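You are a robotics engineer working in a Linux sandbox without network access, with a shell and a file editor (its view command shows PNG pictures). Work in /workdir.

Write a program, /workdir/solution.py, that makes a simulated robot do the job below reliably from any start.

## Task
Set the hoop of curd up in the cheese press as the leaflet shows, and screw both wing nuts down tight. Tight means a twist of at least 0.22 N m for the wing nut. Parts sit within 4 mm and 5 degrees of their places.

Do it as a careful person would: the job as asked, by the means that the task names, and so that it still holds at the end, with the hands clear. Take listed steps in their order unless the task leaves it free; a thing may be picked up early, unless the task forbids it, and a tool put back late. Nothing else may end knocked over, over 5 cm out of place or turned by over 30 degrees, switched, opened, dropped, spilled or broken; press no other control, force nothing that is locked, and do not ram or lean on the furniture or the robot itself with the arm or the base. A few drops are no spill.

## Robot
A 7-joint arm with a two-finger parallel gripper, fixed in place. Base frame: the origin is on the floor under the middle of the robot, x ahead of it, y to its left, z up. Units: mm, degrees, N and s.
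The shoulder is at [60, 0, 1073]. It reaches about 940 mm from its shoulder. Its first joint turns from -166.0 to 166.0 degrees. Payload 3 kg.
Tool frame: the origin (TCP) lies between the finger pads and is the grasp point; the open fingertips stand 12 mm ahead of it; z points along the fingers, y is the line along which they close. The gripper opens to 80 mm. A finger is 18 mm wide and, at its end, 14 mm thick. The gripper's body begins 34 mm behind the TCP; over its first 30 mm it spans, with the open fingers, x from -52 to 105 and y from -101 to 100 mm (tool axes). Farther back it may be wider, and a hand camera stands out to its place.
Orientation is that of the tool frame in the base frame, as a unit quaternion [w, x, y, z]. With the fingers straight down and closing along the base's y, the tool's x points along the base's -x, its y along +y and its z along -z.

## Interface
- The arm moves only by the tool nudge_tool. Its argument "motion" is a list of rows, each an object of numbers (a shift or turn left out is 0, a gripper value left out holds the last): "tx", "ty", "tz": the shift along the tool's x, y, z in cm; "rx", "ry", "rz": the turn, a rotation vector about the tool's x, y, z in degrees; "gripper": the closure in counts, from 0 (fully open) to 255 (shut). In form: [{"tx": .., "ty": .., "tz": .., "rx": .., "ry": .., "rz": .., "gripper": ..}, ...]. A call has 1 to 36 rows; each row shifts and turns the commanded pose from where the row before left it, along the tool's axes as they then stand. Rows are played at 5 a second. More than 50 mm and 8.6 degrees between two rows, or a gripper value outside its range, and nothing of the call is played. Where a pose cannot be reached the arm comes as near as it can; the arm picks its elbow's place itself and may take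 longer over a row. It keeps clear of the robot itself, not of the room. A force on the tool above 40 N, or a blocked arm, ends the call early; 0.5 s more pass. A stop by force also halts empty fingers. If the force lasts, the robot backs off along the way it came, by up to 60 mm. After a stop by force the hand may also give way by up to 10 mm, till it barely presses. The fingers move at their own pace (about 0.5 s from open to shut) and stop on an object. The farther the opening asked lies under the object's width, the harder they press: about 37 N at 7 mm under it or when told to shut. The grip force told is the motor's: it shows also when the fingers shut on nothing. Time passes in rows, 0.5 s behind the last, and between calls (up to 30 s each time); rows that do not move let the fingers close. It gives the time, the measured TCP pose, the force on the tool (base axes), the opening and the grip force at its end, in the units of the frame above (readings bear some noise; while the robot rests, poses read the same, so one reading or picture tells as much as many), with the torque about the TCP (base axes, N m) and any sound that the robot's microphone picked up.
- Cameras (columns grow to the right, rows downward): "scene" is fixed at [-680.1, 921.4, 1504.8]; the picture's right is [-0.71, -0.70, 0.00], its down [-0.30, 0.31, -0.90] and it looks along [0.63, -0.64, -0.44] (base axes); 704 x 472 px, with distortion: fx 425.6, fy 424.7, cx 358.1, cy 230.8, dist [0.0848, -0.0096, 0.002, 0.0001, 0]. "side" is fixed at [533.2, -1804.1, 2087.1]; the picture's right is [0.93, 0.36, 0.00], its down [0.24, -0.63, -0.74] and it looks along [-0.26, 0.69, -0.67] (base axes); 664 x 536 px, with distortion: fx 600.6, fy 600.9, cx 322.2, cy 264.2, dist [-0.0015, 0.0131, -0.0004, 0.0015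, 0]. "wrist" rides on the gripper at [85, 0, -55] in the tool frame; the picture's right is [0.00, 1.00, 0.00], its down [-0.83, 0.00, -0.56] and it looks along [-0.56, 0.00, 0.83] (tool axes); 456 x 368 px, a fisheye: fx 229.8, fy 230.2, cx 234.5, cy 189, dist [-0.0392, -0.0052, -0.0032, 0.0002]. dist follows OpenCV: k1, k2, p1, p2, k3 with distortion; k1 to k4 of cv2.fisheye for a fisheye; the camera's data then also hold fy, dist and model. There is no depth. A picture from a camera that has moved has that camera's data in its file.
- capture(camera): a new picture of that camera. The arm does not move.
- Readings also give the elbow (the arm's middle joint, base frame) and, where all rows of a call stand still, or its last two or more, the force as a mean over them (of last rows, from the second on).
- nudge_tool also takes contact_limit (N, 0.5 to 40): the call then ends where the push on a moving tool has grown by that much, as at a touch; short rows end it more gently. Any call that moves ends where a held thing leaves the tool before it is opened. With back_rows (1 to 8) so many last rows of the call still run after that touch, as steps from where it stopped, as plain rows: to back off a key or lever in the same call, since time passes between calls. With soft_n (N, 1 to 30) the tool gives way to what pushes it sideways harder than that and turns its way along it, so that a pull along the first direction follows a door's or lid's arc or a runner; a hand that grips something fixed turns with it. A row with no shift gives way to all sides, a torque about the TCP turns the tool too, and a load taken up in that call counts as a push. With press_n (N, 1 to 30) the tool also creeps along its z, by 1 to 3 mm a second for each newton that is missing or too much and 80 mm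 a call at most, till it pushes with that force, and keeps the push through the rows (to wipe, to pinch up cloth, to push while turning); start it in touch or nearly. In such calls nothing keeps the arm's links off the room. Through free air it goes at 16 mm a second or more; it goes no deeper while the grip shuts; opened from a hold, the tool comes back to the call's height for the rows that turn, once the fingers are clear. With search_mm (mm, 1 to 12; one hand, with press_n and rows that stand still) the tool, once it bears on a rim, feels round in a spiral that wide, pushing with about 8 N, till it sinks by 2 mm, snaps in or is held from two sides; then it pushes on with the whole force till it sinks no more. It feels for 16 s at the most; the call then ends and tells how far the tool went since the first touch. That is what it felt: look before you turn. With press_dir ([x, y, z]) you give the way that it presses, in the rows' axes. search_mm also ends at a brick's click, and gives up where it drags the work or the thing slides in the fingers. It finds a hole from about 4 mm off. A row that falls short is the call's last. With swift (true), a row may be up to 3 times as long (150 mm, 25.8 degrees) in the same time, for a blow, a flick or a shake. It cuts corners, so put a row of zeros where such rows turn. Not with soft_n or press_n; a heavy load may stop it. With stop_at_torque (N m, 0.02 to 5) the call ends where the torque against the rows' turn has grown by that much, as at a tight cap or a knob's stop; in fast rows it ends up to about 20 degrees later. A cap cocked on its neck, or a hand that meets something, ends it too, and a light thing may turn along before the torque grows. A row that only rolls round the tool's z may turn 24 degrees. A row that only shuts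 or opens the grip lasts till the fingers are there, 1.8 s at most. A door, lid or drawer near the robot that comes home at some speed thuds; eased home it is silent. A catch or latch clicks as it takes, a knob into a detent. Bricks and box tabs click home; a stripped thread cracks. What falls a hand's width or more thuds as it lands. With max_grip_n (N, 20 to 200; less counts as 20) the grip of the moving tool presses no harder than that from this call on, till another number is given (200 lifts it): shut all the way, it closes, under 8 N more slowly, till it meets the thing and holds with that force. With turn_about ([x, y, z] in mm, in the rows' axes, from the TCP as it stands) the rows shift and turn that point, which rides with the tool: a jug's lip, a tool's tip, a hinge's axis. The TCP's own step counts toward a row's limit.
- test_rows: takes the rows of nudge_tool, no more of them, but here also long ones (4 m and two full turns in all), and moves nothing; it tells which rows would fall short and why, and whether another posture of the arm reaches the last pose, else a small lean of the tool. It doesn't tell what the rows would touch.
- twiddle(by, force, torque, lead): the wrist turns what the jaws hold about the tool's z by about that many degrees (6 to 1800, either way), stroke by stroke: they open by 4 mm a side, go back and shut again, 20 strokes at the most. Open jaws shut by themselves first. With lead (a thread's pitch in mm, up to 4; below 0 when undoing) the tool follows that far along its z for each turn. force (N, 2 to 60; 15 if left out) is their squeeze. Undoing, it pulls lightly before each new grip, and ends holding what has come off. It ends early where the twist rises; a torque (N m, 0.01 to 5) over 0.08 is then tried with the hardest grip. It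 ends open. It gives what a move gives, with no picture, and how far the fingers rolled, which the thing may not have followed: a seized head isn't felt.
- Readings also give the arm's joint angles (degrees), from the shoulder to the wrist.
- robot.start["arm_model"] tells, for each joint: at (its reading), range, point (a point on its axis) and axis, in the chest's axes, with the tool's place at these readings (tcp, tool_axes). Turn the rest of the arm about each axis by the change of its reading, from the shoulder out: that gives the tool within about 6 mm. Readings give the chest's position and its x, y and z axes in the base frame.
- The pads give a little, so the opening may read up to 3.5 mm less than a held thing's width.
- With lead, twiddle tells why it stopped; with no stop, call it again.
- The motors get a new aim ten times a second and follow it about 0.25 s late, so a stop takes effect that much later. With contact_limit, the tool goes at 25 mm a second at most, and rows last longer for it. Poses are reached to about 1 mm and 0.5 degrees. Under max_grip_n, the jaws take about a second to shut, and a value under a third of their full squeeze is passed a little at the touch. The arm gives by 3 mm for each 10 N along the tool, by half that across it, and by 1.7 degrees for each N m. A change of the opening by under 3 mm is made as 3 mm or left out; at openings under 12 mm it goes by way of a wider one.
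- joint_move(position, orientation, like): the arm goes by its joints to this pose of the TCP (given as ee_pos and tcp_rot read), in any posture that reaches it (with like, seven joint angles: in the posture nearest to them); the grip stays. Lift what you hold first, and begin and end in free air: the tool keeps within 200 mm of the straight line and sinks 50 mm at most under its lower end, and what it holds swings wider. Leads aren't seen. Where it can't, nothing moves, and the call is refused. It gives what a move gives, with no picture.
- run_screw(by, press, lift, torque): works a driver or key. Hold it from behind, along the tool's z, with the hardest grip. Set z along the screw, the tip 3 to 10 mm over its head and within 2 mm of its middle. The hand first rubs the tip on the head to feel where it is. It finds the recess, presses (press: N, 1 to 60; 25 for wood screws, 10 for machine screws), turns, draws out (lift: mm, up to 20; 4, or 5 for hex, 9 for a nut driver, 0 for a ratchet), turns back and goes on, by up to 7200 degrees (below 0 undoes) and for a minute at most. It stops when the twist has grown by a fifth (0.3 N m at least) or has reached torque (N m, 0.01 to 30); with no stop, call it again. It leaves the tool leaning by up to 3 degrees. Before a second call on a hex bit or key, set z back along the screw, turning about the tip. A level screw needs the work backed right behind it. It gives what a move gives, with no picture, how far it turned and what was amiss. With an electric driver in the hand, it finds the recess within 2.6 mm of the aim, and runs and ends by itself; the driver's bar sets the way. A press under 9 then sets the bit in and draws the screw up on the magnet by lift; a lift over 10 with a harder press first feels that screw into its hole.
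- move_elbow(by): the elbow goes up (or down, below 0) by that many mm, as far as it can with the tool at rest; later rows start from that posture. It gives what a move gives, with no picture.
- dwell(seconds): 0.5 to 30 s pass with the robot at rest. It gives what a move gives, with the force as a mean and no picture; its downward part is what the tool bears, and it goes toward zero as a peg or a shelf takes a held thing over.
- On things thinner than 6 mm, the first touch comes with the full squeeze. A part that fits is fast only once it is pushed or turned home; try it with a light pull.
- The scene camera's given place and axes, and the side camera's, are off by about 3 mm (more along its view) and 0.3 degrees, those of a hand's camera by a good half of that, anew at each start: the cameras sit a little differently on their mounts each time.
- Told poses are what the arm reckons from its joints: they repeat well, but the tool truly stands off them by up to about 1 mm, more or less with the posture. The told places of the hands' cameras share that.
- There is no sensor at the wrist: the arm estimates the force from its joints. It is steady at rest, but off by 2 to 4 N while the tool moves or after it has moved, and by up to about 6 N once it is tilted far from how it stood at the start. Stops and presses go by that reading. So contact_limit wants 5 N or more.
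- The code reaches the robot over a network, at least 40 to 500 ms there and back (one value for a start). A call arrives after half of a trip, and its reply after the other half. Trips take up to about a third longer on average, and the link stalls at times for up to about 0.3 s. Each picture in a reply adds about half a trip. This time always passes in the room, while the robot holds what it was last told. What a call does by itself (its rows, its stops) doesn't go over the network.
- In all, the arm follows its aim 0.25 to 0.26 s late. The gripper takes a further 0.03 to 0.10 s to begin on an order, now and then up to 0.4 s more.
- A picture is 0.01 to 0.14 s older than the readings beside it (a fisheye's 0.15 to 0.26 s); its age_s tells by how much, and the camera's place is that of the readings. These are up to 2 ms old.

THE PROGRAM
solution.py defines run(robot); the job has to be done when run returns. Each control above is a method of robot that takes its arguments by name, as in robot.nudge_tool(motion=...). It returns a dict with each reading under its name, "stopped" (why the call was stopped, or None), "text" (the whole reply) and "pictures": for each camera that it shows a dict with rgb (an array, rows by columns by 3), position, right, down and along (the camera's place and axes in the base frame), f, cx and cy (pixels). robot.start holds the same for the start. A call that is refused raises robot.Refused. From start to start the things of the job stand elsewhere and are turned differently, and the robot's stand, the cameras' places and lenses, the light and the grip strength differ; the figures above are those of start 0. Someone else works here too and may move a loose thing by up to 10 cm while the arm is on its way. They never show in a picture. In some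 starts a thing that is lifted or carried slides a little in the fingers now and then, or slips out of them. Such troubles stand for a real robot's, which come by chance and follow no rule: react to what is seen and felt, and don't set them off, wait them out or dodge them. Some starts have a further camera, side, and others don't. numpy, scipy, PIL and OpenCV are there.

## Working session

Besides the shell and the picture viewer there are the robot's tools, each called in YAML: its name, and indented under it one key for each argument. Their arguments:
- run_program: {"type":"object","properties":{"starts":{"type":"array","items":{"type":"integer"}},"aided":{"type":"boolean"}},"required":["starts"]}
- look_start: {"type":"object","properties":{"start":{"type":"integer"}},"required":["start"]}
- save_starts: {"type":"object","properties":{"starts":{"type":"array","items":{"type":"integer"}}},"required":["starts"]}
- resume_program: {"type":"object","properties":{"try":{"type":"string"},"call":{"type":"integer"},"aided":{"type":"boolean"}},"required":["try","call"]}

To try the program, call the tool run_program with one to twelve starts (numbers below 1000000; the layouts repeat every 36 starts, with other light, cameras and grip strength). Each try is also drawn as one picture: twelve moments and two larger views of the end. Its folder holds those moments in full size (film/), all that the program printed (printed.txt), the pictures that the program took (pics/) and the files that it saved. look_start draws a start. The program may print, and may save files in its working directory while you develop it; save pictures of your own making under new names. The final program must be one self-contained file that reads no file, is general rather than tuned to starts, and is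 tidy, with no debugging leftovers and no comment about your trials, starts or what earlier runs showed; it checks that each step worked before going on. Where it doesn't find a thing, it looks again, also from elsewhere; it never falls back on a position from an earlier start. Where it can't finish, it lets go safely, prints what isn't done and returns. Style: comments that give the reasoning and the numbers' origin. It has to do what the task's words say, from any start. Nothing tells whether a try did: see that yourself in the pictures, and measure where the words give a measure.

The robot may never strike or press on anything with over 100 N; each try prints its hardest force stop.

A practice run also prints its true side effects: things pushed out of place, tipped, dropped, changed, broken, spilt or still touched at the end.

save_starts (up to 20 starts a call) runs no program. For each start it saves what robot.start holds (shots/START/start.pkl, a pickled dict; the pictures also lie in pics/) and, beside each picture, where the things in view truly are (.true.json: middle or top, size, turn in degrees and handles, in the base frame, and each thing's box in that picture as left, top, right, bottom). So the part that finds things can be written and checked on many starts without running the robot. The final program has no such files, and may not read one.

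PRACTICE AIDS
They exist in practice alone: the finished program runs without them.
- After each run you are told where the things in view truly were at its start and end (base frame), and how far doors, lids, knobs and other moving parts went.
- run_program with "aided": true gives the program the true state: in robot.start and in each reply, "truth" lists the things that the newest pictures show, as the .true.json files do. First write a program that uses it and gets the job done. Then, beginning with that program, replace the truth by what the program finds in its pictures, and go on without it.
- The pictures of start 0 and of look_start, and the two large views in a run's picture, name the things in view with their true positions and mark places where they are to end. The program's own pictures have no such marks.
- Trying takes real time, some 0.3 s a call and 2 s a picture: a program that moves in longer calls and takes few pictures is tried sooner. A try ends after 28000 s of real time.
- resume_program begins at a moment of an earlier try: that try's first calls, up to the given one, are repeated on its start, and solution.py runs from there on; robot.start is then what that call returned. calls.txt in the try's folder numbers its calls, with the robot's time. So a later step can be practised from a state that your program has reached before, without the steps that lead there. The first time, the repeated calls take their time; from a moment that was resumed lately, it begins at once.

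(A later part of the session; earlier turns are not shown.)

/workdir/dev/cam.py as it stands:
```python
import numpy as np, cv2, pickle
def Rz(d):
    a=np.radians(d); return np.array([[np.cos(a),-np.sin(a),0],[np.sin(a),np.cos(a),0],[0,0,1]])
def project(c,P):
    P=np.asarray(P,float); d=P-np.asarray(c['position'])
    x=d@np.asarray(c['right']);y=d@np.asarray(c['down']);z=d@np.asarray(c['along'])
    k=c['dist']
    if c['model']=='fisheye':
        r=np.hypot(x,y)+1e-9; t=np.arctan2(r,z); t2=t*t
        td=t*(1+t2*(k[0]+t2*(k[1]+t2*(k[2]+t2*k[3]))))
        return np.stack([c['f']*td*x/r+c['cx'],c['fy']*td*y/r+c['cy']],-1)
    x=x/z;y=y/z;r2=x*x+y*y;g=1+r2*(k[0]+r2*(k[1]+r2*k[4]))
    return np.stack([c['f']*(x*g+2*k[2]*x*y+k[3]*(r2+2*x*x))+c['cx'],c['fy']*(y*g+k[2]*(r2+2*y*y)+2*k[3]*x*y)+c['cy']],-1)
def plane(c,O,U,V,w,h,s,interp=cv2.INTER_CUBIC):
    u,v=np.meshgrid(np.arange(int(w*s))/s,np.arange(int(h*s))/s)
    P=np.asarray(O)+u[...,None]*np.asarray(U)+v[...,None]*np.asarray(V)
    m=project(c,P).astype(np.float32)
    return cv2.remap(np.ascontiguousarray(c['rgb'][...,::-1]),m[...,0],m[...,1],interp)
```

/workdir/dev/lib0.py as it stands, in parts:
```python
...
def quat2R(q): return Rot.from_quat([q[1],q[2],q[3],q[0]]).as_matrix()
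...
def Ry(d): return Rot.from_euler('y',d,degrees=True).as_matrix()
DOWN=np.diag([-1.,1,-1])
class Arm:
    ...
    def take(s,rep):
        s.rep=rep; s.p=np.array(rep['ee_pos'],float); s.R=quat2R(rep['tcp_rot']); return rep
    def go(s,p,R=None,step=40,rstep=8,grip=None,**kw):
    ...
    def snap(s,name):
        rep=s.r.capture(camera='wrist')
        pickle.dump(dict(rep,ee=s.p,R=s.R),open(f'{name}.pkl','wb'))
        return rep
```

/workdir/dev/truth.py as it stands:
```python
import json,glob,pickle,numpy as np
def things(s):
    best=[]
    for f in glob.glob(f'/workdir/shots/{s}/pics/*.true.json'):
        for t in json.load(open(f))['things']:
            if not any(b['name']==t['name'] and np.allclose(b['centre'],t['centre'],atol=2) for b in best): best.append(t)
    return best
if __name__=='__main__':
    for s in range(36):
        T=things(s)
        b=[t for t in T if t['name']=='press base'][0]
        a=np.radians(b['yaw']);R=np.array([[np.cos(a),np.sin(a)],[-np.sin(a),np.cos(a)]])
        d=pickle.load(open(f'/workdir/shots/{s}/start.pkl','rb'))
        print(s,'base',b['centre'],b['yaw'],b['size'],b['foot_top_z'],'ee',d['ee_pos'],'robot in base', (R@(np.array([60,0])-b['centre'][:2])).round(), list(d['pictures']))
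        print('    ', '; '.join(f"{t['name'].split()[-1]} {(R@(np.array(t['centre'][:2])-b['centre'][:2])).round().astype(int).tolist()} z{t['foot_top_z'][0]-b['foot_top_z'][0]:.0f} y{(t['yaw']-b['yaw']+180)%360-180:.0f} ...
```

View /workdir/view/l0.png

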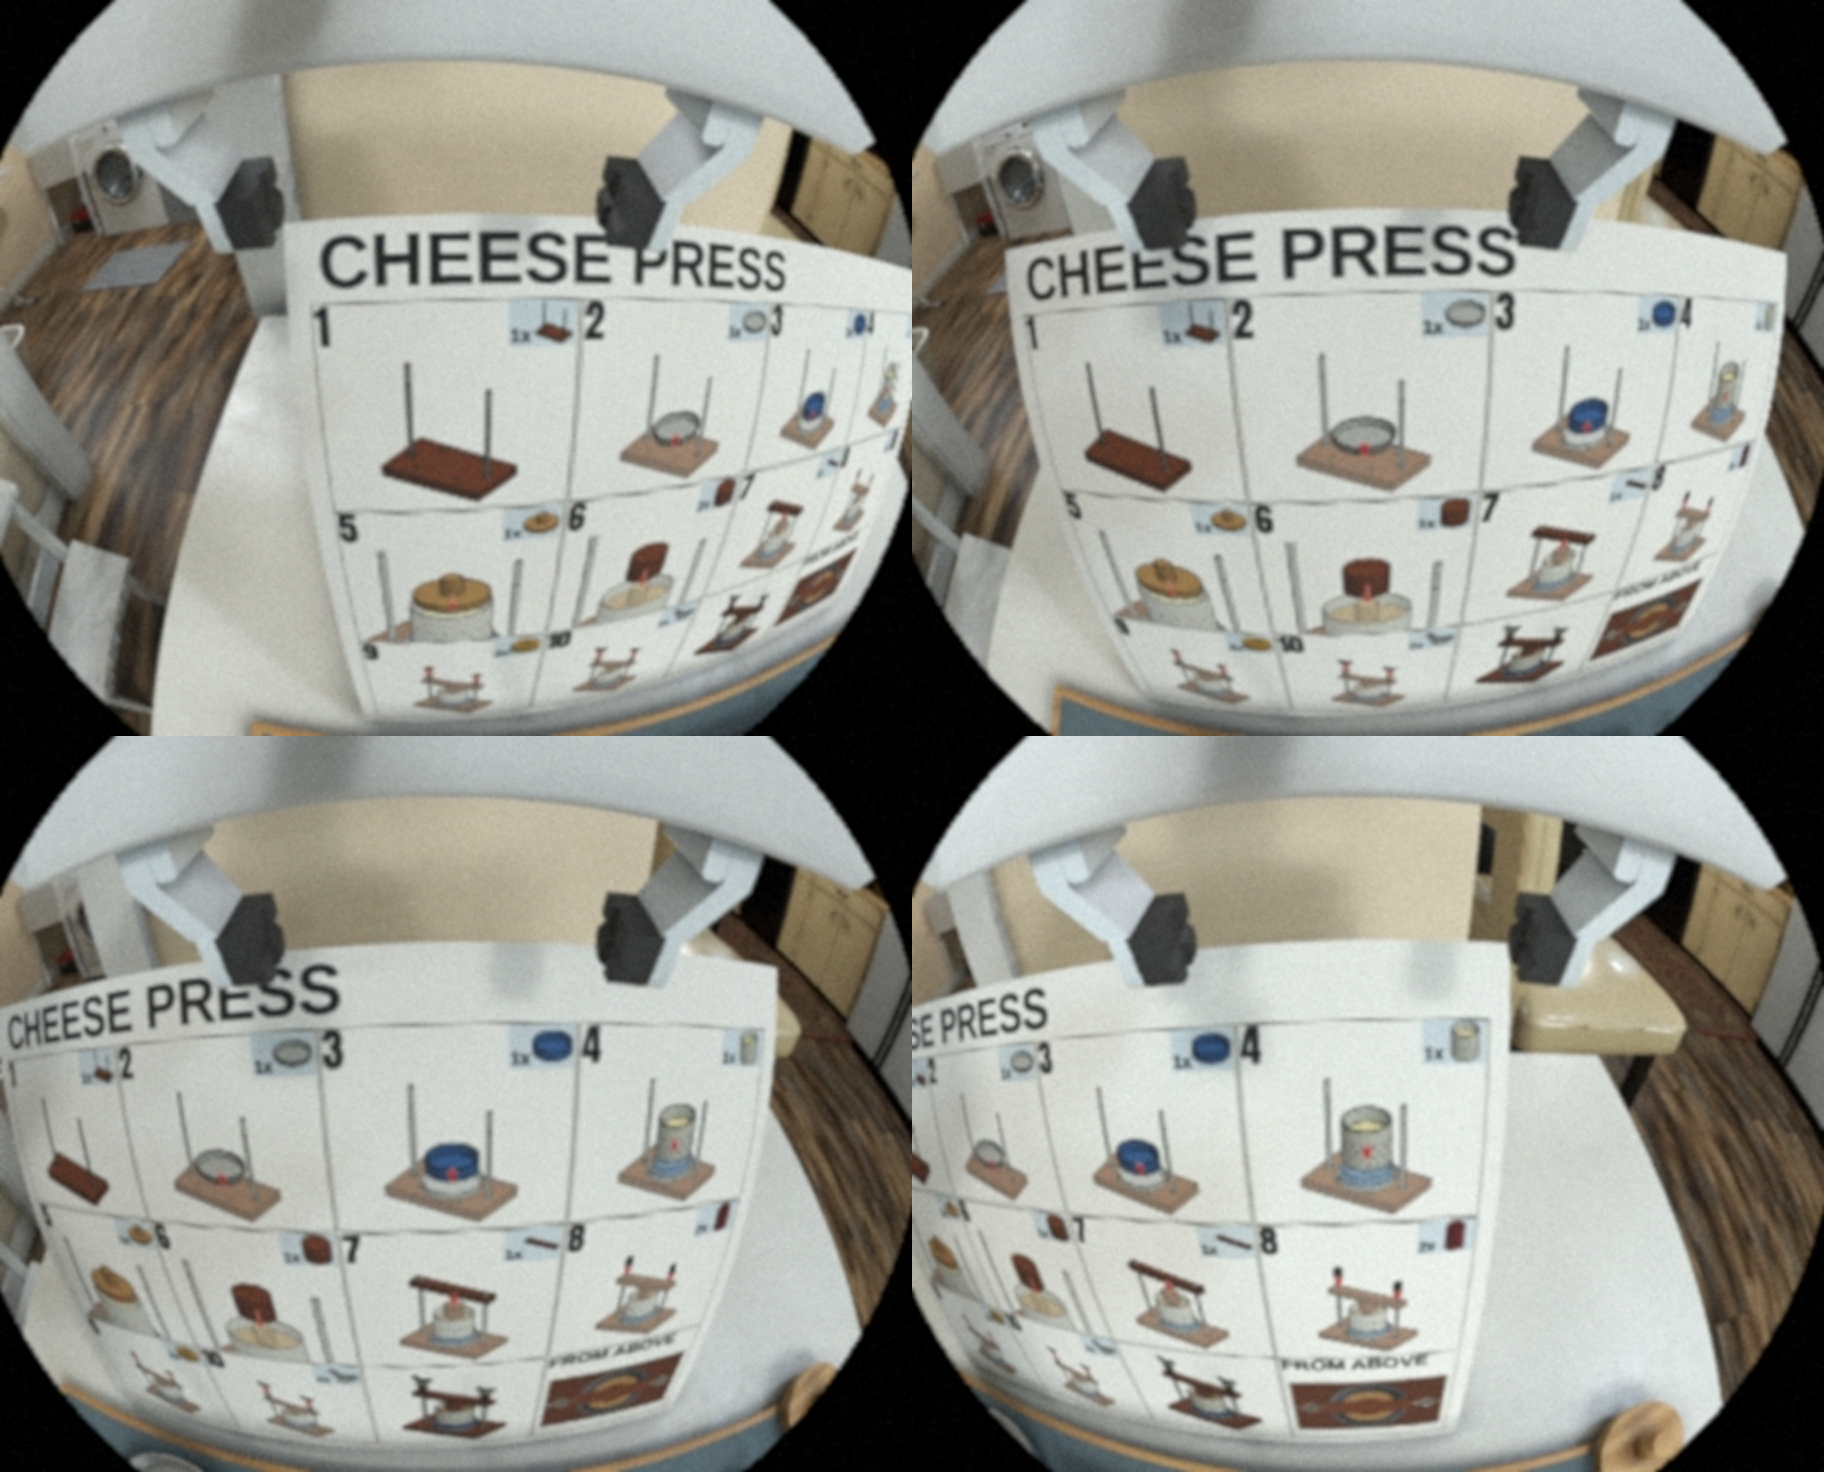

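View /workdir/view/l1.png

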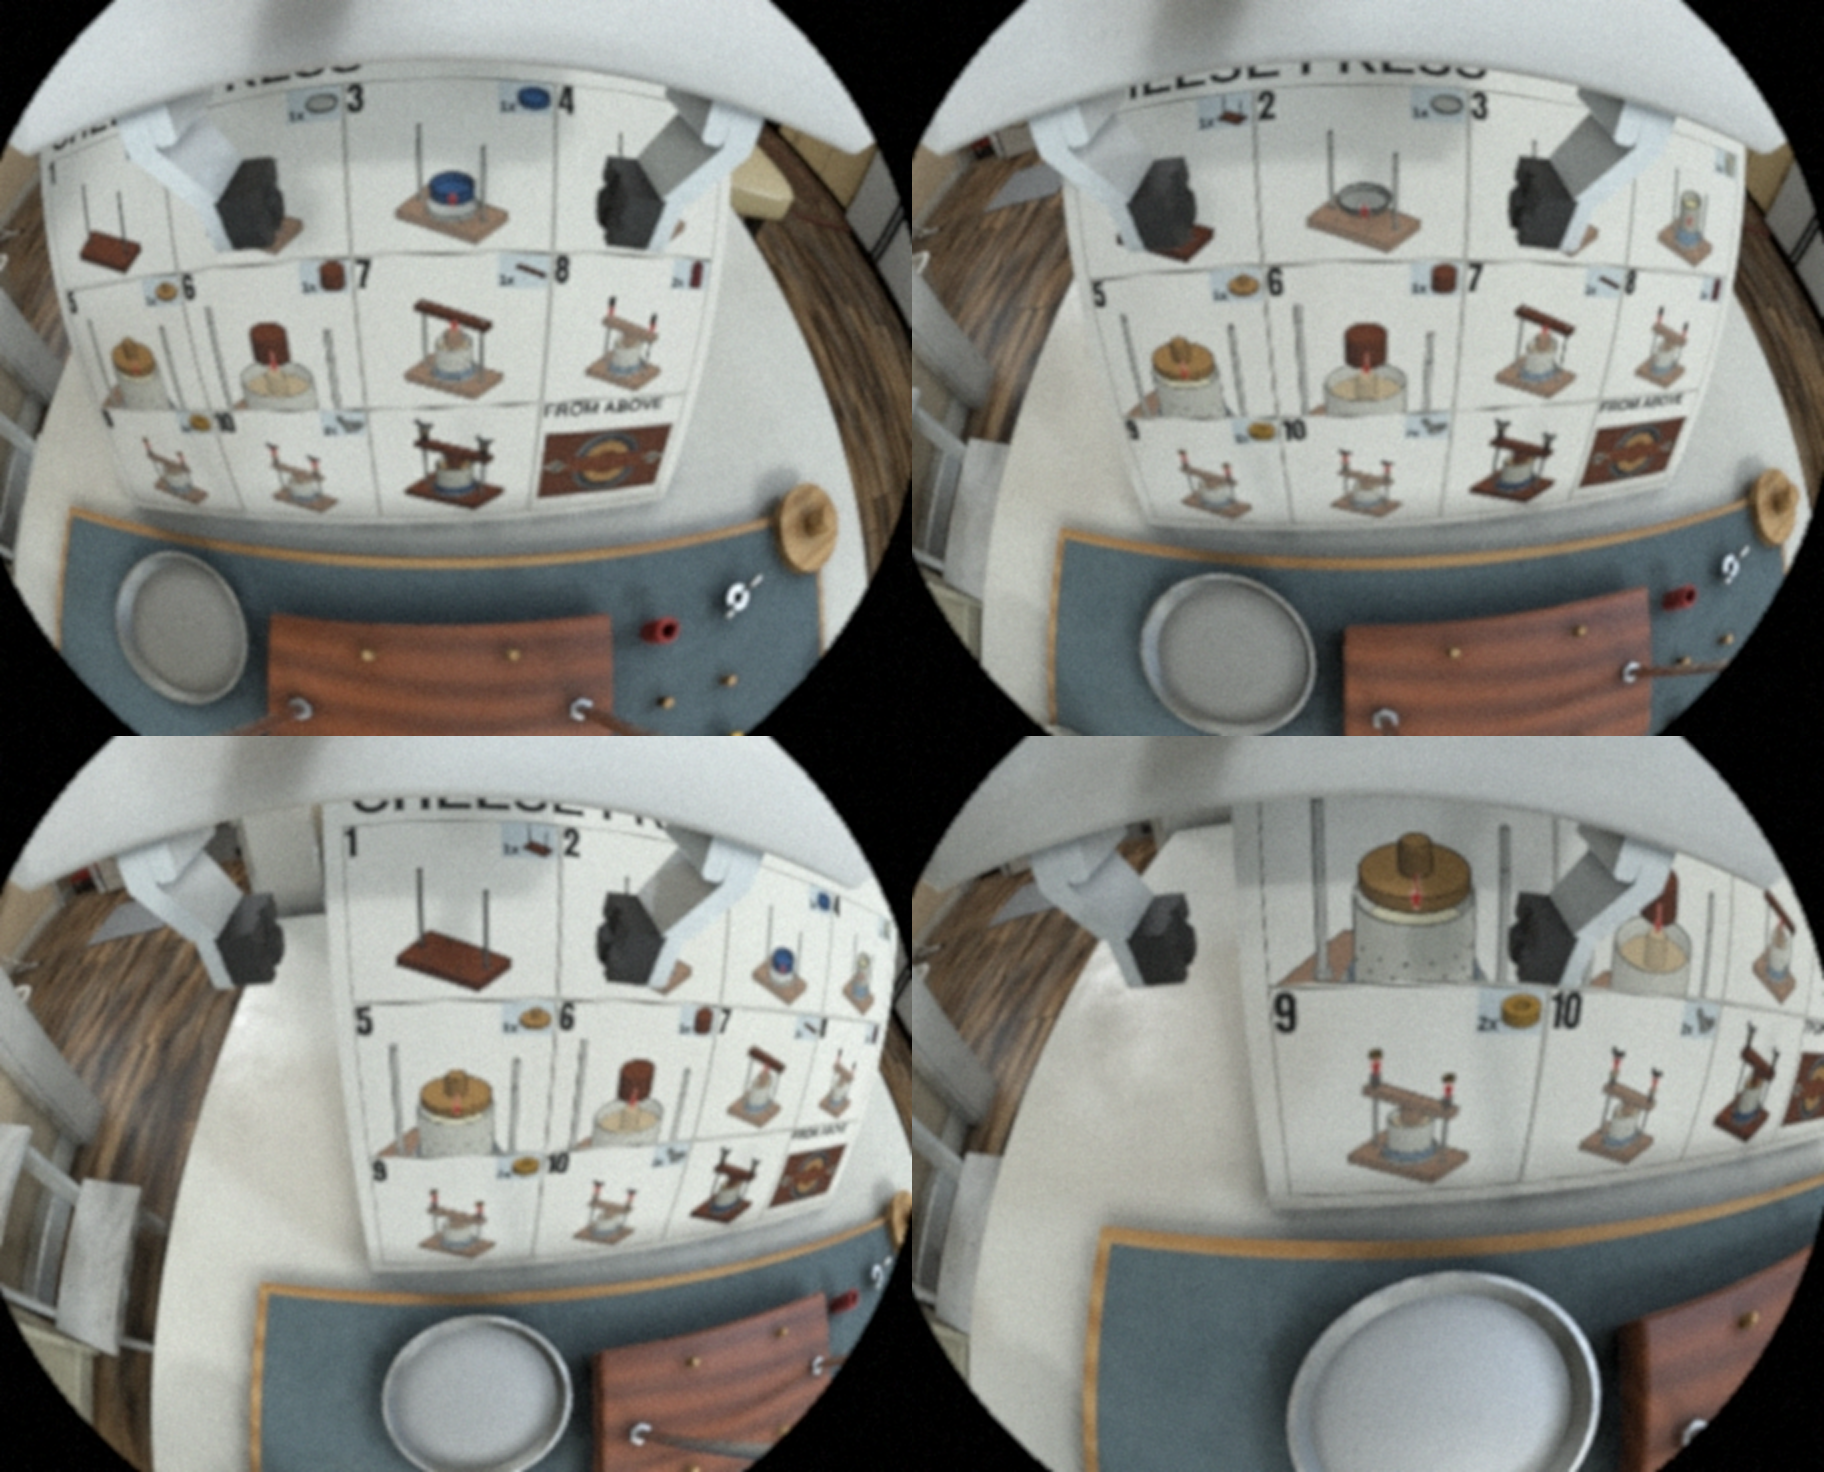

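```bash
cd /workdir
cat dev/lib0.py > solution.py; cat >> solution.py <<'E'
def run(robot):
    a=Arm(robot)
    T=robot.start['truth']
    B=np.array([449.,485,0]); Q=Rz(-45)
    def H(p,yaw=0): 
        return Rz(np.degrees(np.arctan2(p[1],p[0]-60))+yaw)@DOWN
    def view(name,P,yaw=0,pitch=0,d=110):
        P=np.array(P,float); R=H(P,yaw)@Ry(pitch)
        p=P-R@(np.array([85,0,-55])+d*np.array([-.56,0,.83]))
        a.go([a.p[0],a.p[1],max(a.p[2],p[2]+60)]); a.go([p[0],p[1],a.p[2]],R); a.go(p,R); a.snap(name)
    a.go([400,200,1050],H([400,200]))
    for i in range(3):
        r=a.take(robot.nudge_tool(motion=[dict(tx=0.)])); print('zero',a.p,r['tcp_rot'],r['time_s'])
    for i in range(6):
        r=a.take(robot.nudge_tool(motion=[dict(tx=0.03)])); print('0.3',a.p,r['tcp_rot'])
    for i in range(4):
        r=a.take(robot.nudge_tool(motion=[dict(tx=-0.1)])); print('-1',a.p,r['tcp_rot'])
    for i in range(4):
        r=a.take(robot.nudge_tool(motion=[dict(tx=3.*(-1)**i)])); print('30',a.p,r['tcp_rot'])
        r=a.take(robot.nudge_tool(motion=[dict(tx=0.)])); print('zero',a.p,r['tcp_rot'])
    view('nut1',[624,147,752],0,0,125); view('nut2',[624,147,752],60,0,125); view('nut3',[624,147,752],-50,-20,135)
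    view('spring1',[565,251,767],-30,0,135);view('spring2',[565,251,767],-30,-25,135)
    view('collar1',[541,287,768],-20,0,130)
    view('block1',[647,226,775],0,0,135);view('block2',[647,226,775],0,-25,145)
    view('foll1',[675,322,772],0,0,145)
    a.go([560,220,900]); a.go([400,300,900])
    view('bar1',[378,357,761],0,20,150)
    view('bar2',[378,357,761],0,0,135)
    view('cup1',[227,504,766],0,0,180)
    a.go(a.p+[0,0,130])
    view('hoop1',[186,651,820],0,0,180)
    view('hoop2',[186,651,820],0,20,200)
    view('pan1',[346,637,760],0,15,210)
    a.go([a.p[0],a.p[1],1060])
    view('base1',[449,485,800],0,20,290)
    view('rod1',[449+57,485-57,960],0,0,135)
    view('rod2',[449+57,485-57,960],0,-30,135)
    a.go([a.p[0],a.p[1],1150])
    a.go([100,550,1250],H([100,550]))
    p=np.array([-280,520,1330.])
    for i,y in enumerate([0,45,90,-45,-90,-135,-180]):
        a.go(p,H(p,y)); rep=robot.capture(camera='scene'); pickle.dump(dict(rep,ee=a.p,R=a.R),open(f'hand{i}.pkl','wb'))
    a.go(p,H(p,-90))
    for g in [60,120,180,200,220,240,255]:
        r=a.take(robot.nudge_tool(motion=[dict(gripper=g)])); print(g,r['finger_gap'],r['grasp_force']); a.snap(f'g{g}')
E
```

```text
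(no output)
```

run_program:
  starts: [0]
  aided: true

```text
start 0: the program ran to its end; ended at 126 s after 129 calls; force stops 0; side effects: none; picture: runs/005_start0/film.png
truly, at the start (base frame, mm): press base middle [449.0, 485.0, 862.0], turned -45.0 degrees; drip pan middle [346.0, 637.0, 760.0], turned -45.0 degrees; drain cup middle [227.0, 504.0, 766.0], turned -26.0 degrees; cheese hoop middle [186.0, 651.0, 797.0], turned 125.0 degrees; follower disc middle [675.0, 322.0, 772.0], turned -45.0 degrees; pusher block middle [647.0, 226.0, 770.0], turned 116.0 degrees; cross bar middle [378.0, 357.0, 761.0], turned -45.0 degrees; press spring middle [593.0, 468.0, 767.0], turned 100.0 degrees; brass collar middle [502.0, 325.0, 768.0], turned -45.0 degrees; press spring middle [565.0, 251.0, 767.0], turned -48.0 degrees; brass collar middle [541.0, 287.0, 768.0], turned -45.0 degrees; wing nut middle [767.0, 290.0, 752.0], turned 159.0 degrees; wing nut middle [624.0, 147.0, 752.0], turned 88.0 degrees
truly, at the end (base frame, mm): press base middle [449.0, 485.0, 862.0], turned -45.0 degrees; drip pan middle [346.0, 637.0, 760.0], turned -45.0 degrees; drain cup middle [227.0, 504.0, 766.0], turned -26.0 degrees; cheese hoop middle [186.0, 651.0, 797.0], turned 125.0 degrees; follower disc middle [675.0, 322.0, 772.0], turned -45.0 degrees; pusher block middle [647.0, 226.0, 770.0], turned 116.0 degrees; cross bar middle [378.0, 357.0, 761.0], turned -45.0 degrees; press spring middle [593.0, 468.0, 767.0], turned 100.0 degrees; brass collar middle [502.0, 325.0, 768.0], turned -45.0 degrees; press spring middle [565.0, 251.0, 767.0], turned -48.0 degrees; brass collar middle [541.0, 287.0, 768.0], turned -45.0 degrees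; wing nut middle [767.0, 290.0, 752.0], turned 159.0 degrees; wing nut middle [624.0, 147.0, 752.0], turned 88.0 degrees
8 1060.9] -> [ 443.8  477.1 1060.4] ang 0.41 None [-1.9, 1.4, -0.1] 86.8 [] [56.1, 25.6, -6.3, 82.2, 2.4, 92.7, -1.9]
go [ 443.2  477.8 1001. ] -> [ 444.4  478.3 1002.1] ang 0.22 None [-1.3, 1.4, -1.4] 87.8 [] [55.9, 27.5, -5.7, 87.8, 2.4, 84.7, -1.4]
go [ 444.4  478.3 1077. ] -> [ 444.   478.6 1076.3] ang 0.25 None [-1.6, 0.9, -0.2] 89.0 [] [55.3, 25.1, -5.2, 80.5, 1.9, 94.2, -1.1]
go [ 512.8  434.5 1076.3] -> [ 513.   434.5 1076.9] ang 0.35 None [-2.0, 1.9, -1.1] 90.2 [] [51.1, 13.8, -8.1, 99.7, 2.4, 66.8, -1.4]
go [ 512.8  434.5 1017. ] -> [ 512.4  434.6 1016.2] ang 0.39 None [-1.1, 0.9, -1.5] 91.2 [] [50.8, 16.6, -7.5, 104.9, 2.1, 58.7, -1.1]
go [ 512.4  434.6 1074.1] -> [ 512.6  433.7 1074.5] ang 0.11 None [-2.5, 0.3, -1.5] 92.3 [] [50.4, 13.6, -7.2, 100.3, 1.4, 66.3, -0.8]
go [ 491.3  413.9 1074.5] -> [ 490.8  414.  1074. ] ang 0.34 None [-1.5, 1.6, -1.1] 93.8 [] [50.6, -2.3, -6.7, 132.1, -0.6, 20.0, 0.1]
go [ 491.3  413.9 1014.1] -> [ 491.5  414.2 1014. ] ang 0.42 None [-0.5, 0.3, -1.0] 94.8 [] [50.0, 3.8, -6.0, 134.8, 2.3, 11.6, -1.6]
go [ 491.5  414.2 1150. ] -> [ 490.9  414.2 1150.5] ang 0.2 None [-1.0, -1.1, -1.1] 96.3 [] [49.0, -7.3, -5.0, 125.7, -0.8, 31.8, 0.7]
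go [ 100.  550. 1250.] -> [  99.6  549.3 1248.7] ang 0.23 None [-1.1, 0.9, 0.3] 99.2 [] [70.6, -1.4, 15.1, 94.1, 0.1, 87.1, -0.2]
go [-280.  520. 1330.] -> [-280.2  520.1 1328.3] ang 0.46 None [-2.6, 0.8, -0.3] 103.0 [] [90.3, 34.0, 65.7, 45.9, -33.9, 114.6, 12.9]
go [-280.  520. 1330.] -> [-279.8  520.  1331.2] ang 0.26 None [-1.2, 1.0, -1.4] 105.0 [] [89.2, 35.2, 69.7, 45.9, -36.9, 115.1, -31.2]
go [-280.  520. 1330.] -> [-279.9  520.4 1330. ] ang 0.32 None [-1.3, 0.4, -2.1] 107.0 [] [87.2, 38.3, 77.6, 46.1, -42.6, 116.4, -73.8]
go [-280.  520. 1330.] -> [-280.2  519.8 1329.7] ang 0.39 None [-1.4, 0.4, -0.7] 111.2 [] [92.5, 31.6, 58.8, 46.2, -29.3, 113.4, 56.9]
go [-280.  520. 1330.] -> [-279.7  520.1 1329.6] ang 0.21 None [0.0, 0.8, -0.6] 113.2 [] [91.3, 31.9, 60.8, 46.8, -30.2, 113.2, 101.7]
go [-280.  520. 1330.] -> [-280.1  519.6 1329.8] ang 28.15 None [-1.0, 2.3, -1.1] 114.6 [] [92.5, 31.0, 57.8, 46.8, -28.2, 112.9, 118.0]
go [-280.  520. 1330.] -> [-280.   519.7 1329.7] ang 73.26 None [-1.2, 2.3, -1.2] 115.6 [] [92.5, 31.0, 57.8, 46.8, -28.3, 112.9, 118.0]
go [-280.  520. 1330.] -> [-280.1  520.3 1330.6] ang 0.37 None [-2.7, -0.8, 0.0] 117.1 [] [91.2, 33.1, 63.0, 45.7, -31.9, 114.1, 102.3]
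60 61.0 0.0
120 42.1 0.1
180 24.0 0.0
200 17.0 0.1
220 11.1 0.1
240 4.1 0.1
255 0.0 28.3
```

```bash
cd /workdir; head -24 runs/005_start0/printed.txt | cut -c1-120; python3 -c "
import sys; sys.path.insert(0,'dev')
from cam import *
def L(n,c='wrist'): return pickle.load(open(f'runs/005_start0/{n}.pkl','rb'))['pictures'][c]['rgb'][...,::-1]
ims=[cv2.resize(L(n)[189-75:189+75,234-75:234+75],None,fx=3,fy=3,interpolation=cv2.INTER_CUBIC) for n in 'nut1 nut2 nut3 spring1 spring2 collar1 block1 block2 foll1 rod1 rod2 bar2'.split()]
cv2.imwrite('view/a.png',np.vstack([np.hstack(ims[i*4:i*4+4]) for i in range(3)]))
ims=[cv2.resize(L(n),None,fx=1.3,fy=1.3,interpolation=cv2.INTER_CUBIC) for n in 'bar1 cup1 hoop1 hoop2 pan1 base1'.split()]
cv2.imwrite('view/b.png',np.vstack([np.hstack(ims[i*3:i*3+3]) for i in range(2)]))
ims=[L(f'hand{i}','scene') for i in range(6)]
cv2.imwrite('view/c.png',np.vstack([np.hstack([m[:400,100:700] for m in ims[i*3:i*3+3]]) for i in range(2)]))
"
```

```text
go [ 400.  200. 1050.] -> [ 399.9  200.  1049.9] ang 0.21 None [-1.8, 0.3, -0.9] 1.4 [] [38.6, -25.7, -7.8, 148.0, -4.1,
zero [ 399.8  199.8 1049.9] [0.001, -0.262, 0.965, 0.0] 2.2
zero [ 399.8  199.8 1049.9] [0.001, -0.262, 0.965, 0.0] 3.0
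zero [ 399.8  199.8 1049.9] [0.001, -0.262, 0.965, 0.0] 3.8
0.3 [ 399.8  199.8 1049.9] [0.001, -0.262, 0.965, 0.0]
0.3 [ 399.1  199.3 1049.9] [0.001, -0.262, 0.965, 0.0]
0.3 [ 399.2  199.3 1049.9] [0.001, -0.262, 0.965, 0.0]
0.3 [ 399.2  199.3 1049.9] [0.001, -0.262, 0.965, 0.0]
0.3 [ 399.2  199.3 1049.9] [0.001, -0.262, 0.965, 0.0]
0.3 [ 398.4  198.6 1049.8] [0.001, -0.262, 0.965, 0.0]
-1 [ 399.4  199.2 1049.9] [0.001, -0.262, 0.965, 0.0]
-1 [ 400.  200. 1050.] [0.001, -0.262, 0.965, 0.0]
-1 [ 400.7  200.7 1049.9] [0.001, -0.262, 0.965, 0.0]
-1 [ 402.3  200.6 1049.8] [0.001, -0.262, 0.965, 0.0]
30 [ 376.1  185.6 1049.9] [0.002, -0.262, 0.965, 0.001]
zero [ 376.   185.6 1049.8] [0.001, -0.262, 0.965, 0.0]
30 [ 401.9  200.9 1049.7] [0.0, -0.263, 0.965, 0.0]
zero [ 401.9  200.9 1049.6] [0.0, -0.263, 0.965, 0.0]
30 [ 375.4  185.5 1049.6] [0.001, -0.262, 0.965, 0.0]
zero [ 375.8  185.9 1049.7] [0.0, -0.263, 0.965, 0.0]
30 [ 402.3  201.5 1049.9] [-0.001, -0.263, 0.965, -0.001]
zero [ 401.9  201.2 1049.9] [0.0, -0.263, 0.965, 0.0]
go [ 401.9  201.2 1049.9] -> [ 401.8  201.1 1049.9] ang 0.0 None [-1.8, 1.5, -1.1] 19.2 [] [37.9, -25.3, -7.1, 147.7, -3
go [ 638.5  150.8 1049.9] -> [ 639.1  150.8 1049.8] ang 0.26 None [-2.1, 1.5, -0.4] 21.2 [] [28.9, 10.2, -15.1, 109.1, 3
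```

View /workdir/view/a.png

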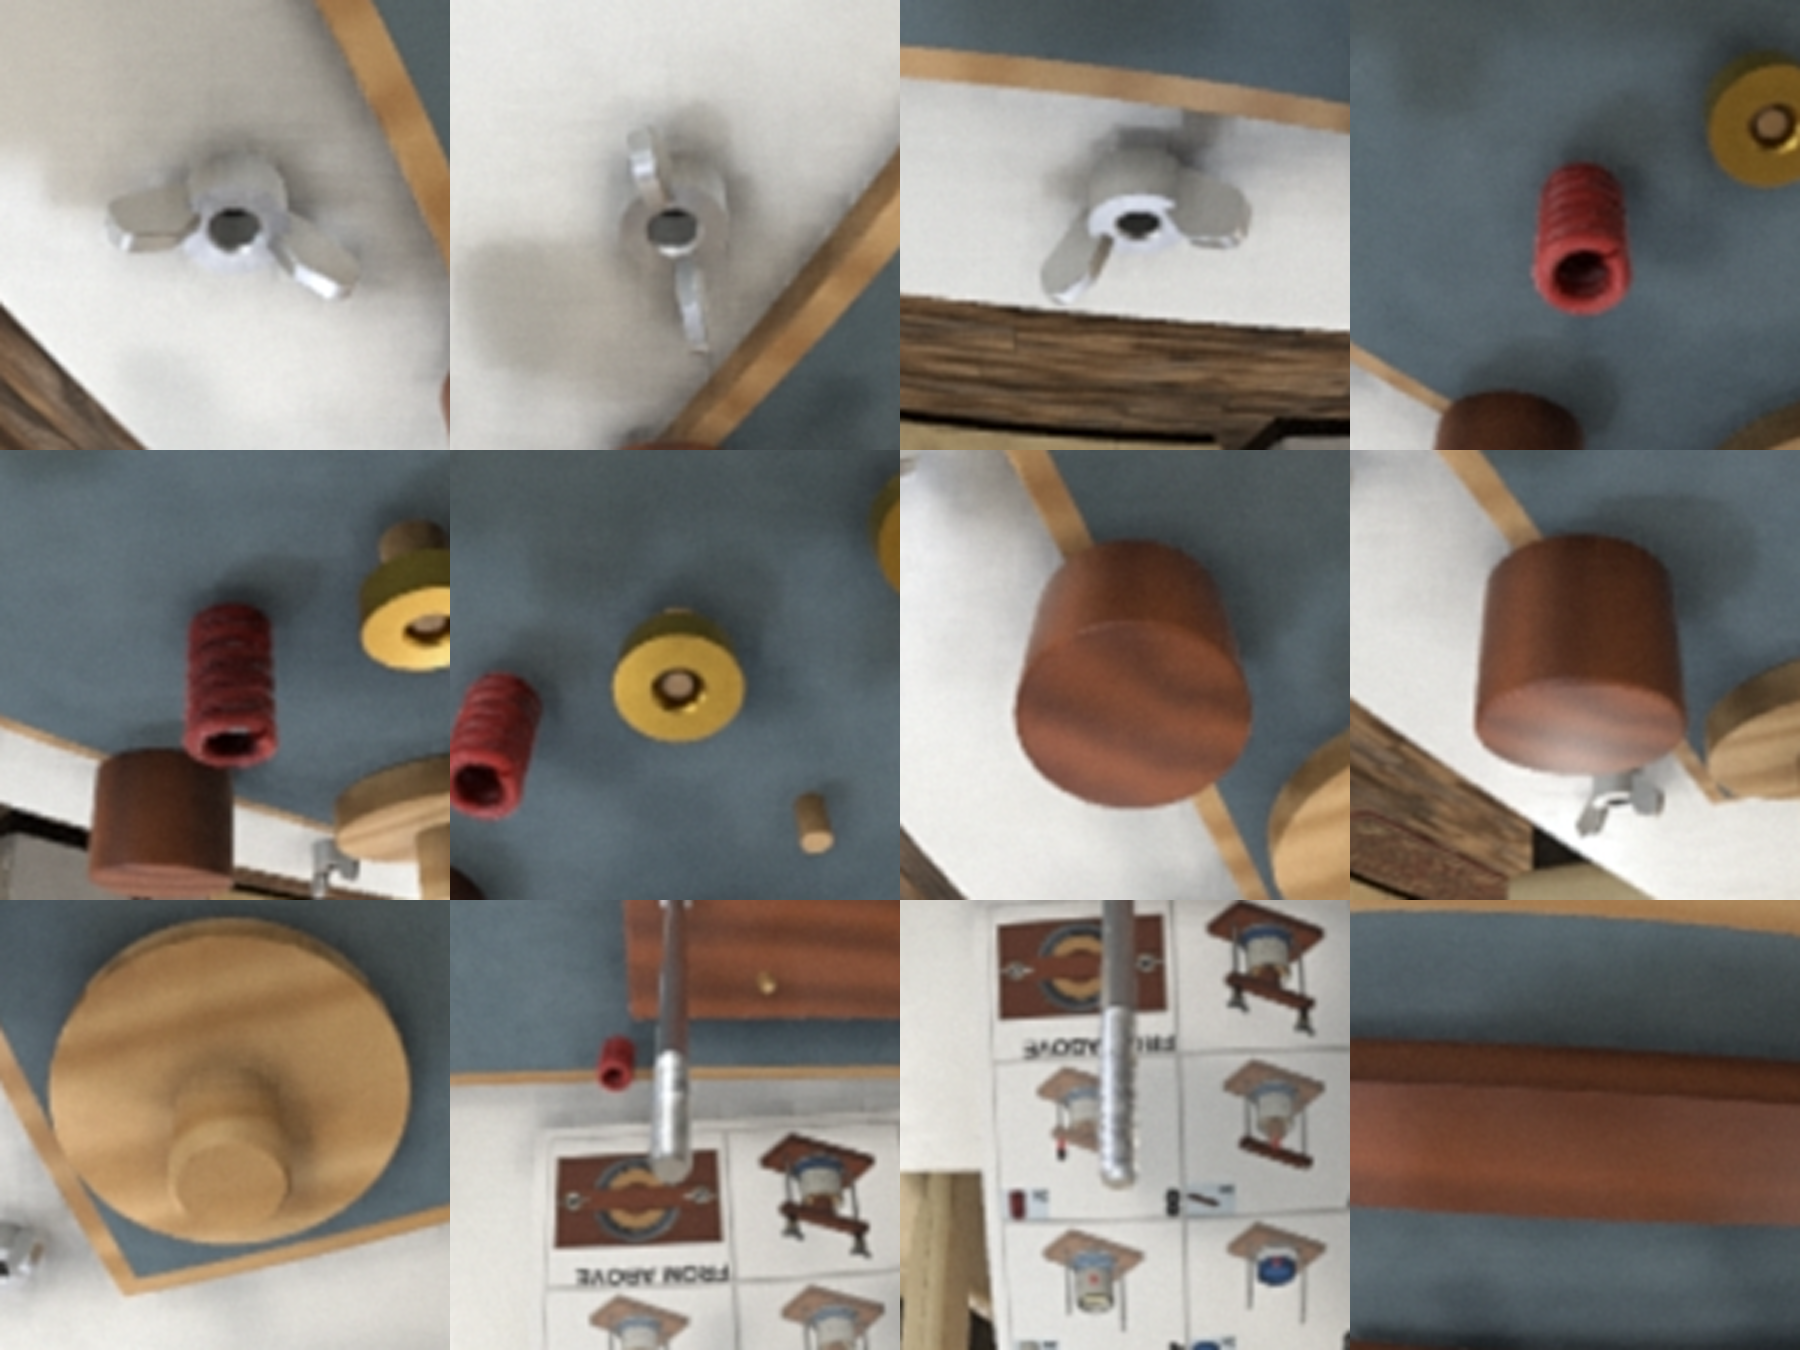

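View /workdir/view/b.png

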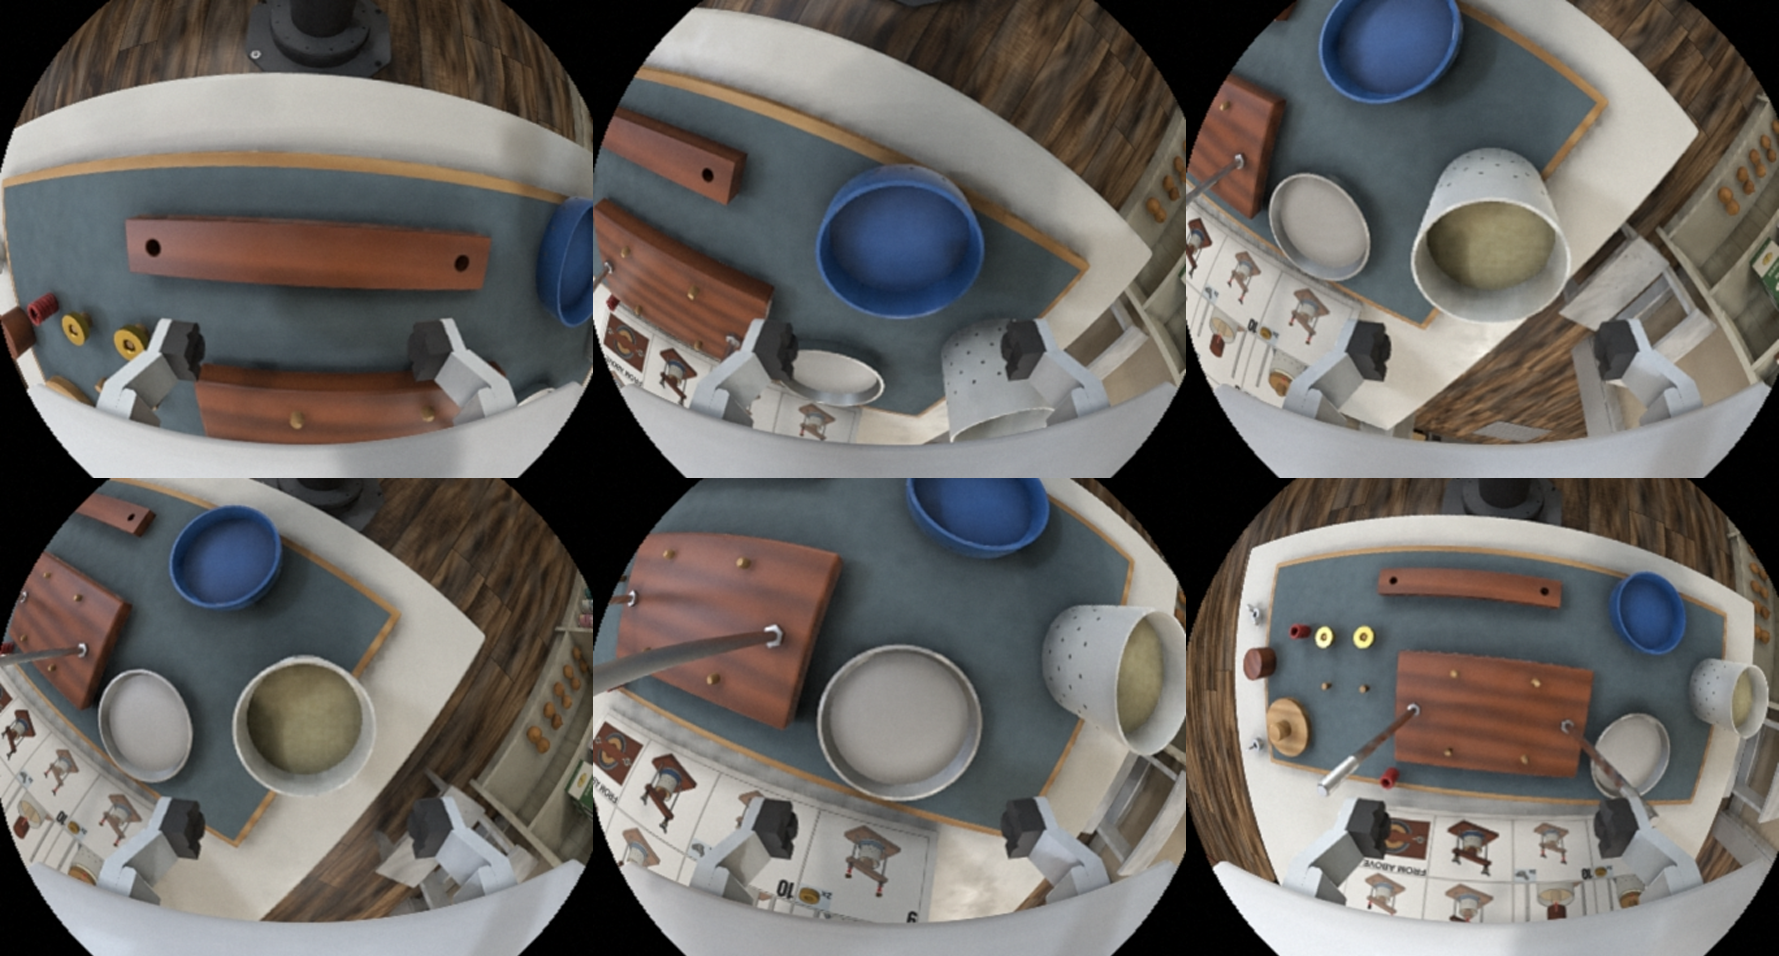

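View /workdir/view/c.png

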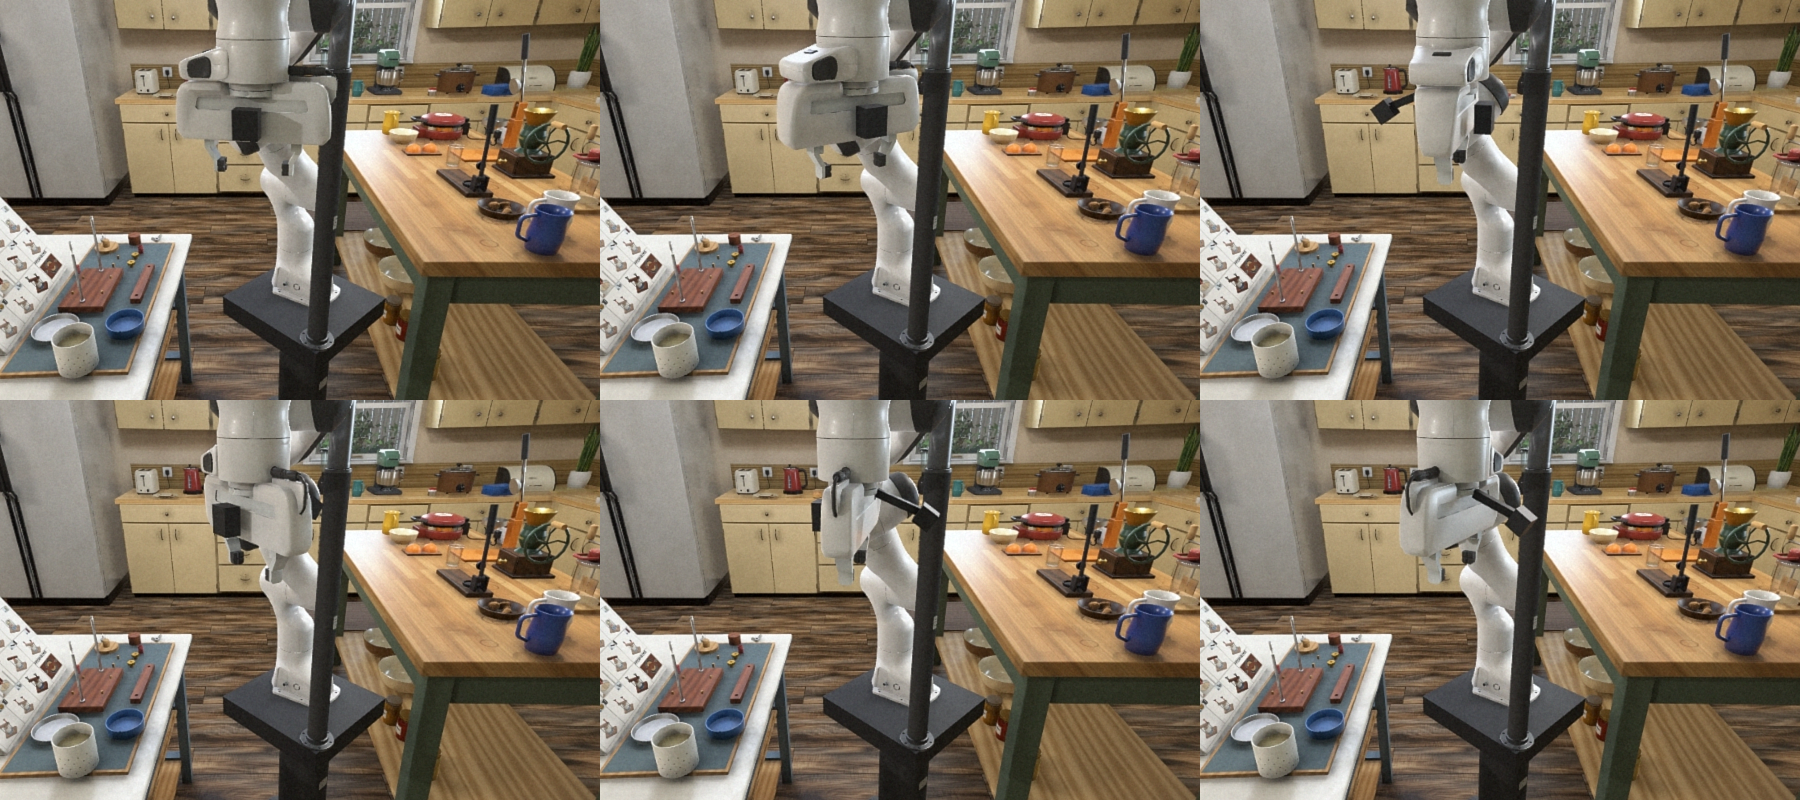

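```bash
cd /workdir
python3 -c "import torch" ; python3 -c "import sklearn"; python3 -c "import numba"; which gcc g++; free -g | head -2
python3 -c "
import sys; sys.path.insert(0,'dev')
from cam import *
from lib0 import quat2R
from scipy.spatial.transform import Rotation as Rot
ims=[]
for s in range(12):
    d=pickle.load(open(f'shots/{s}/start.pkl','rb')); c=d['pictures']['wrist']
    R=quat2R(d['tcp_rot']); p=np.array(d['ee_pos'])
    A=R.T@np.array([c['right'],c['down'],c['along']]).T
    print(s,(R.T@(c['position']-p)).round(1),Rot.from_matrix(A).as_euler('xyz',degrees=True).round(2),c['f'],c['fy'],c['cx'],c['cy'],c['dist'], project(c,[p+R@[9,40,12],p+R@[9,-40,12]]).round(1).tolist())
    im=c['rgb'][...,::-1]
    t=[]
    for x0 in (112,304):
        m=cv2.resize(im[236:296,x0:x0+56],None,fx=4,fy=4,interpolation=cv2.INTER_CUBIC)
        for u in project(c,[p+R@[a*9,b*40,z] for a in(-1,1) for b in (-1,1) for z in (12,-6)]): cv2.circle(m,(int((u[0]-x0+.5)*4),int((u[1]-236+.5)*4)),2,(0,0,255),-1)
        t.append(m)
    ims.append(np.hstack(t))
cv2.imwrite('view/a.png',np.vstack([np.hstack(ims[i*4:i*4+4]) for i in range(3)]))
"
```

```text
               total        used        free      shared  buff/cache   available
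Mem:               3           0           3           0           0           3
0 [ 84.6  -0.6 -54.7] [-3.415e+01  1.000e-02  8.991e+01] 229.8 230.2 234.5 189.0 [-0.0392 -0.0052 -0.0032  0.0002] [[322.3, 243.8], [148.4, 243.7]]
1 [ 84.3   1.  -54.5] [-3.422e+01  1.000e-02  9.001e+01] 229.8 230.2 234.5 189.0 [-0.0392 -0.0052 -0.0032  0.0002] [[319.8, 243.5], [145.3, 243.2]]
2 [ 84.3  -0.8 -54.5] [-3.425e+01  5.000e-02  9.002e+01] 229.8 230.2 234.5 189.0 [-0.0392 -0.0052 -0.0032  0.0002] [[323.1, 243.0], [148.7, 243.4]]
3 [ 84.2   0.1 -54.4] [-34.32  -0.1   89.98] 229.8 230.2 234.5 189.0 [-0.0392 -0.0052 -0.0032  0.0002] [[321.9, 243.1], [147.2, 242.8]]
4 [ 84.7   0.8 -54.4] [-3.410e+01  3.000e-02  8.987e+01] 229.8 230.2 234.5 189.0 [-0.0392 -0.0052 -0.0032  0.0002] [[319.6, 244.7], [145.4, 244.3]]
5 [ 85.9   0.8 -54.5] [-3.428e+01  8.000e-02  9.009e+01] 229.8 230.2 234.5 189.0 [-0.0392 -0.0052 -0.0032  0.0002] [[319.4, 245.3], [146.7, 245.4]]
6 [ 85.    1.  -54.6] [-3.414e+01 -6.000e-02  8.997e+01] 229.8 230.2 234.5 189.0 [-0.0392 -0.0052 -0.0032  0.0002] [[319.4, 244.7], [145.8, 244.3]]
7 [ 85.2   1.1 -54.4] [-3.413e+01 -6.000e-02  9.011e+01] 229.8 230.2 234.5 189.0 [-0.0392 -0.0052 -0.0032  0.0002] [[319.6, 245.2], [146.1, 245.0]]
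8 [ 85.5   1.  -54.5] [-3.422e+01  1.000e-02  9.005e+01] 229.8 230.2 234.5 189.0 [-0.0392 -0.0052 -0.0032  0.0002] [[319.3, 245.1], [146.1, 244.9]]
9 [ 84.8   1.3 -54.5] [-34.19  -0.13  89.95] 229.8 230.2 234.5 189.0 [-0.0392 -0.0052 -0.0032  0.0002] [[319.1, 244.5], [145.2, 243.8]]
10 [ 84.9  -1.  -54.6] [-3.420e+01 -3.000e-02  8.998e+01] 229.8 230.2 234.5 189.0 [-0.0392 -0.0052 -0.0032  0.0002] [[323.3, 244.0], [149.6, 244.2]]
11 [ 85.5  -1.  -54.5] [-3.423e+01  4.000e-02  9.006e+01] 229.8 230.2 234.5 189.0 [-0.0392 -0.0052 -0.0032  0.0002] [[323.1, 244.8], [150.0, 245.3]]Traceback (most recent call last):
  File "<string>", line 1, in <module>
    import torch
ModuleNotFoundError: No module named 'torch'
Traceback (most recent call last):
  File "<string>", line 1, in <module>
    import sklearn
ModuleNotFoundError: No module named 'sklearn'
Traceback (most recent call last):
  File "<string>", line 1, in <module>
    import numba
ModuleNotFoundError: No module named 'numba'
which: no gcc in (/usr/local/sbin:/usr/local/bin:/usr/sbin:/usr/bin:/sbin:/bin)
which: no g++ in (/usr/local/sbin:/usr/local/bin:/usr/sbin:/usr/bin:/sbin:/bin)
```

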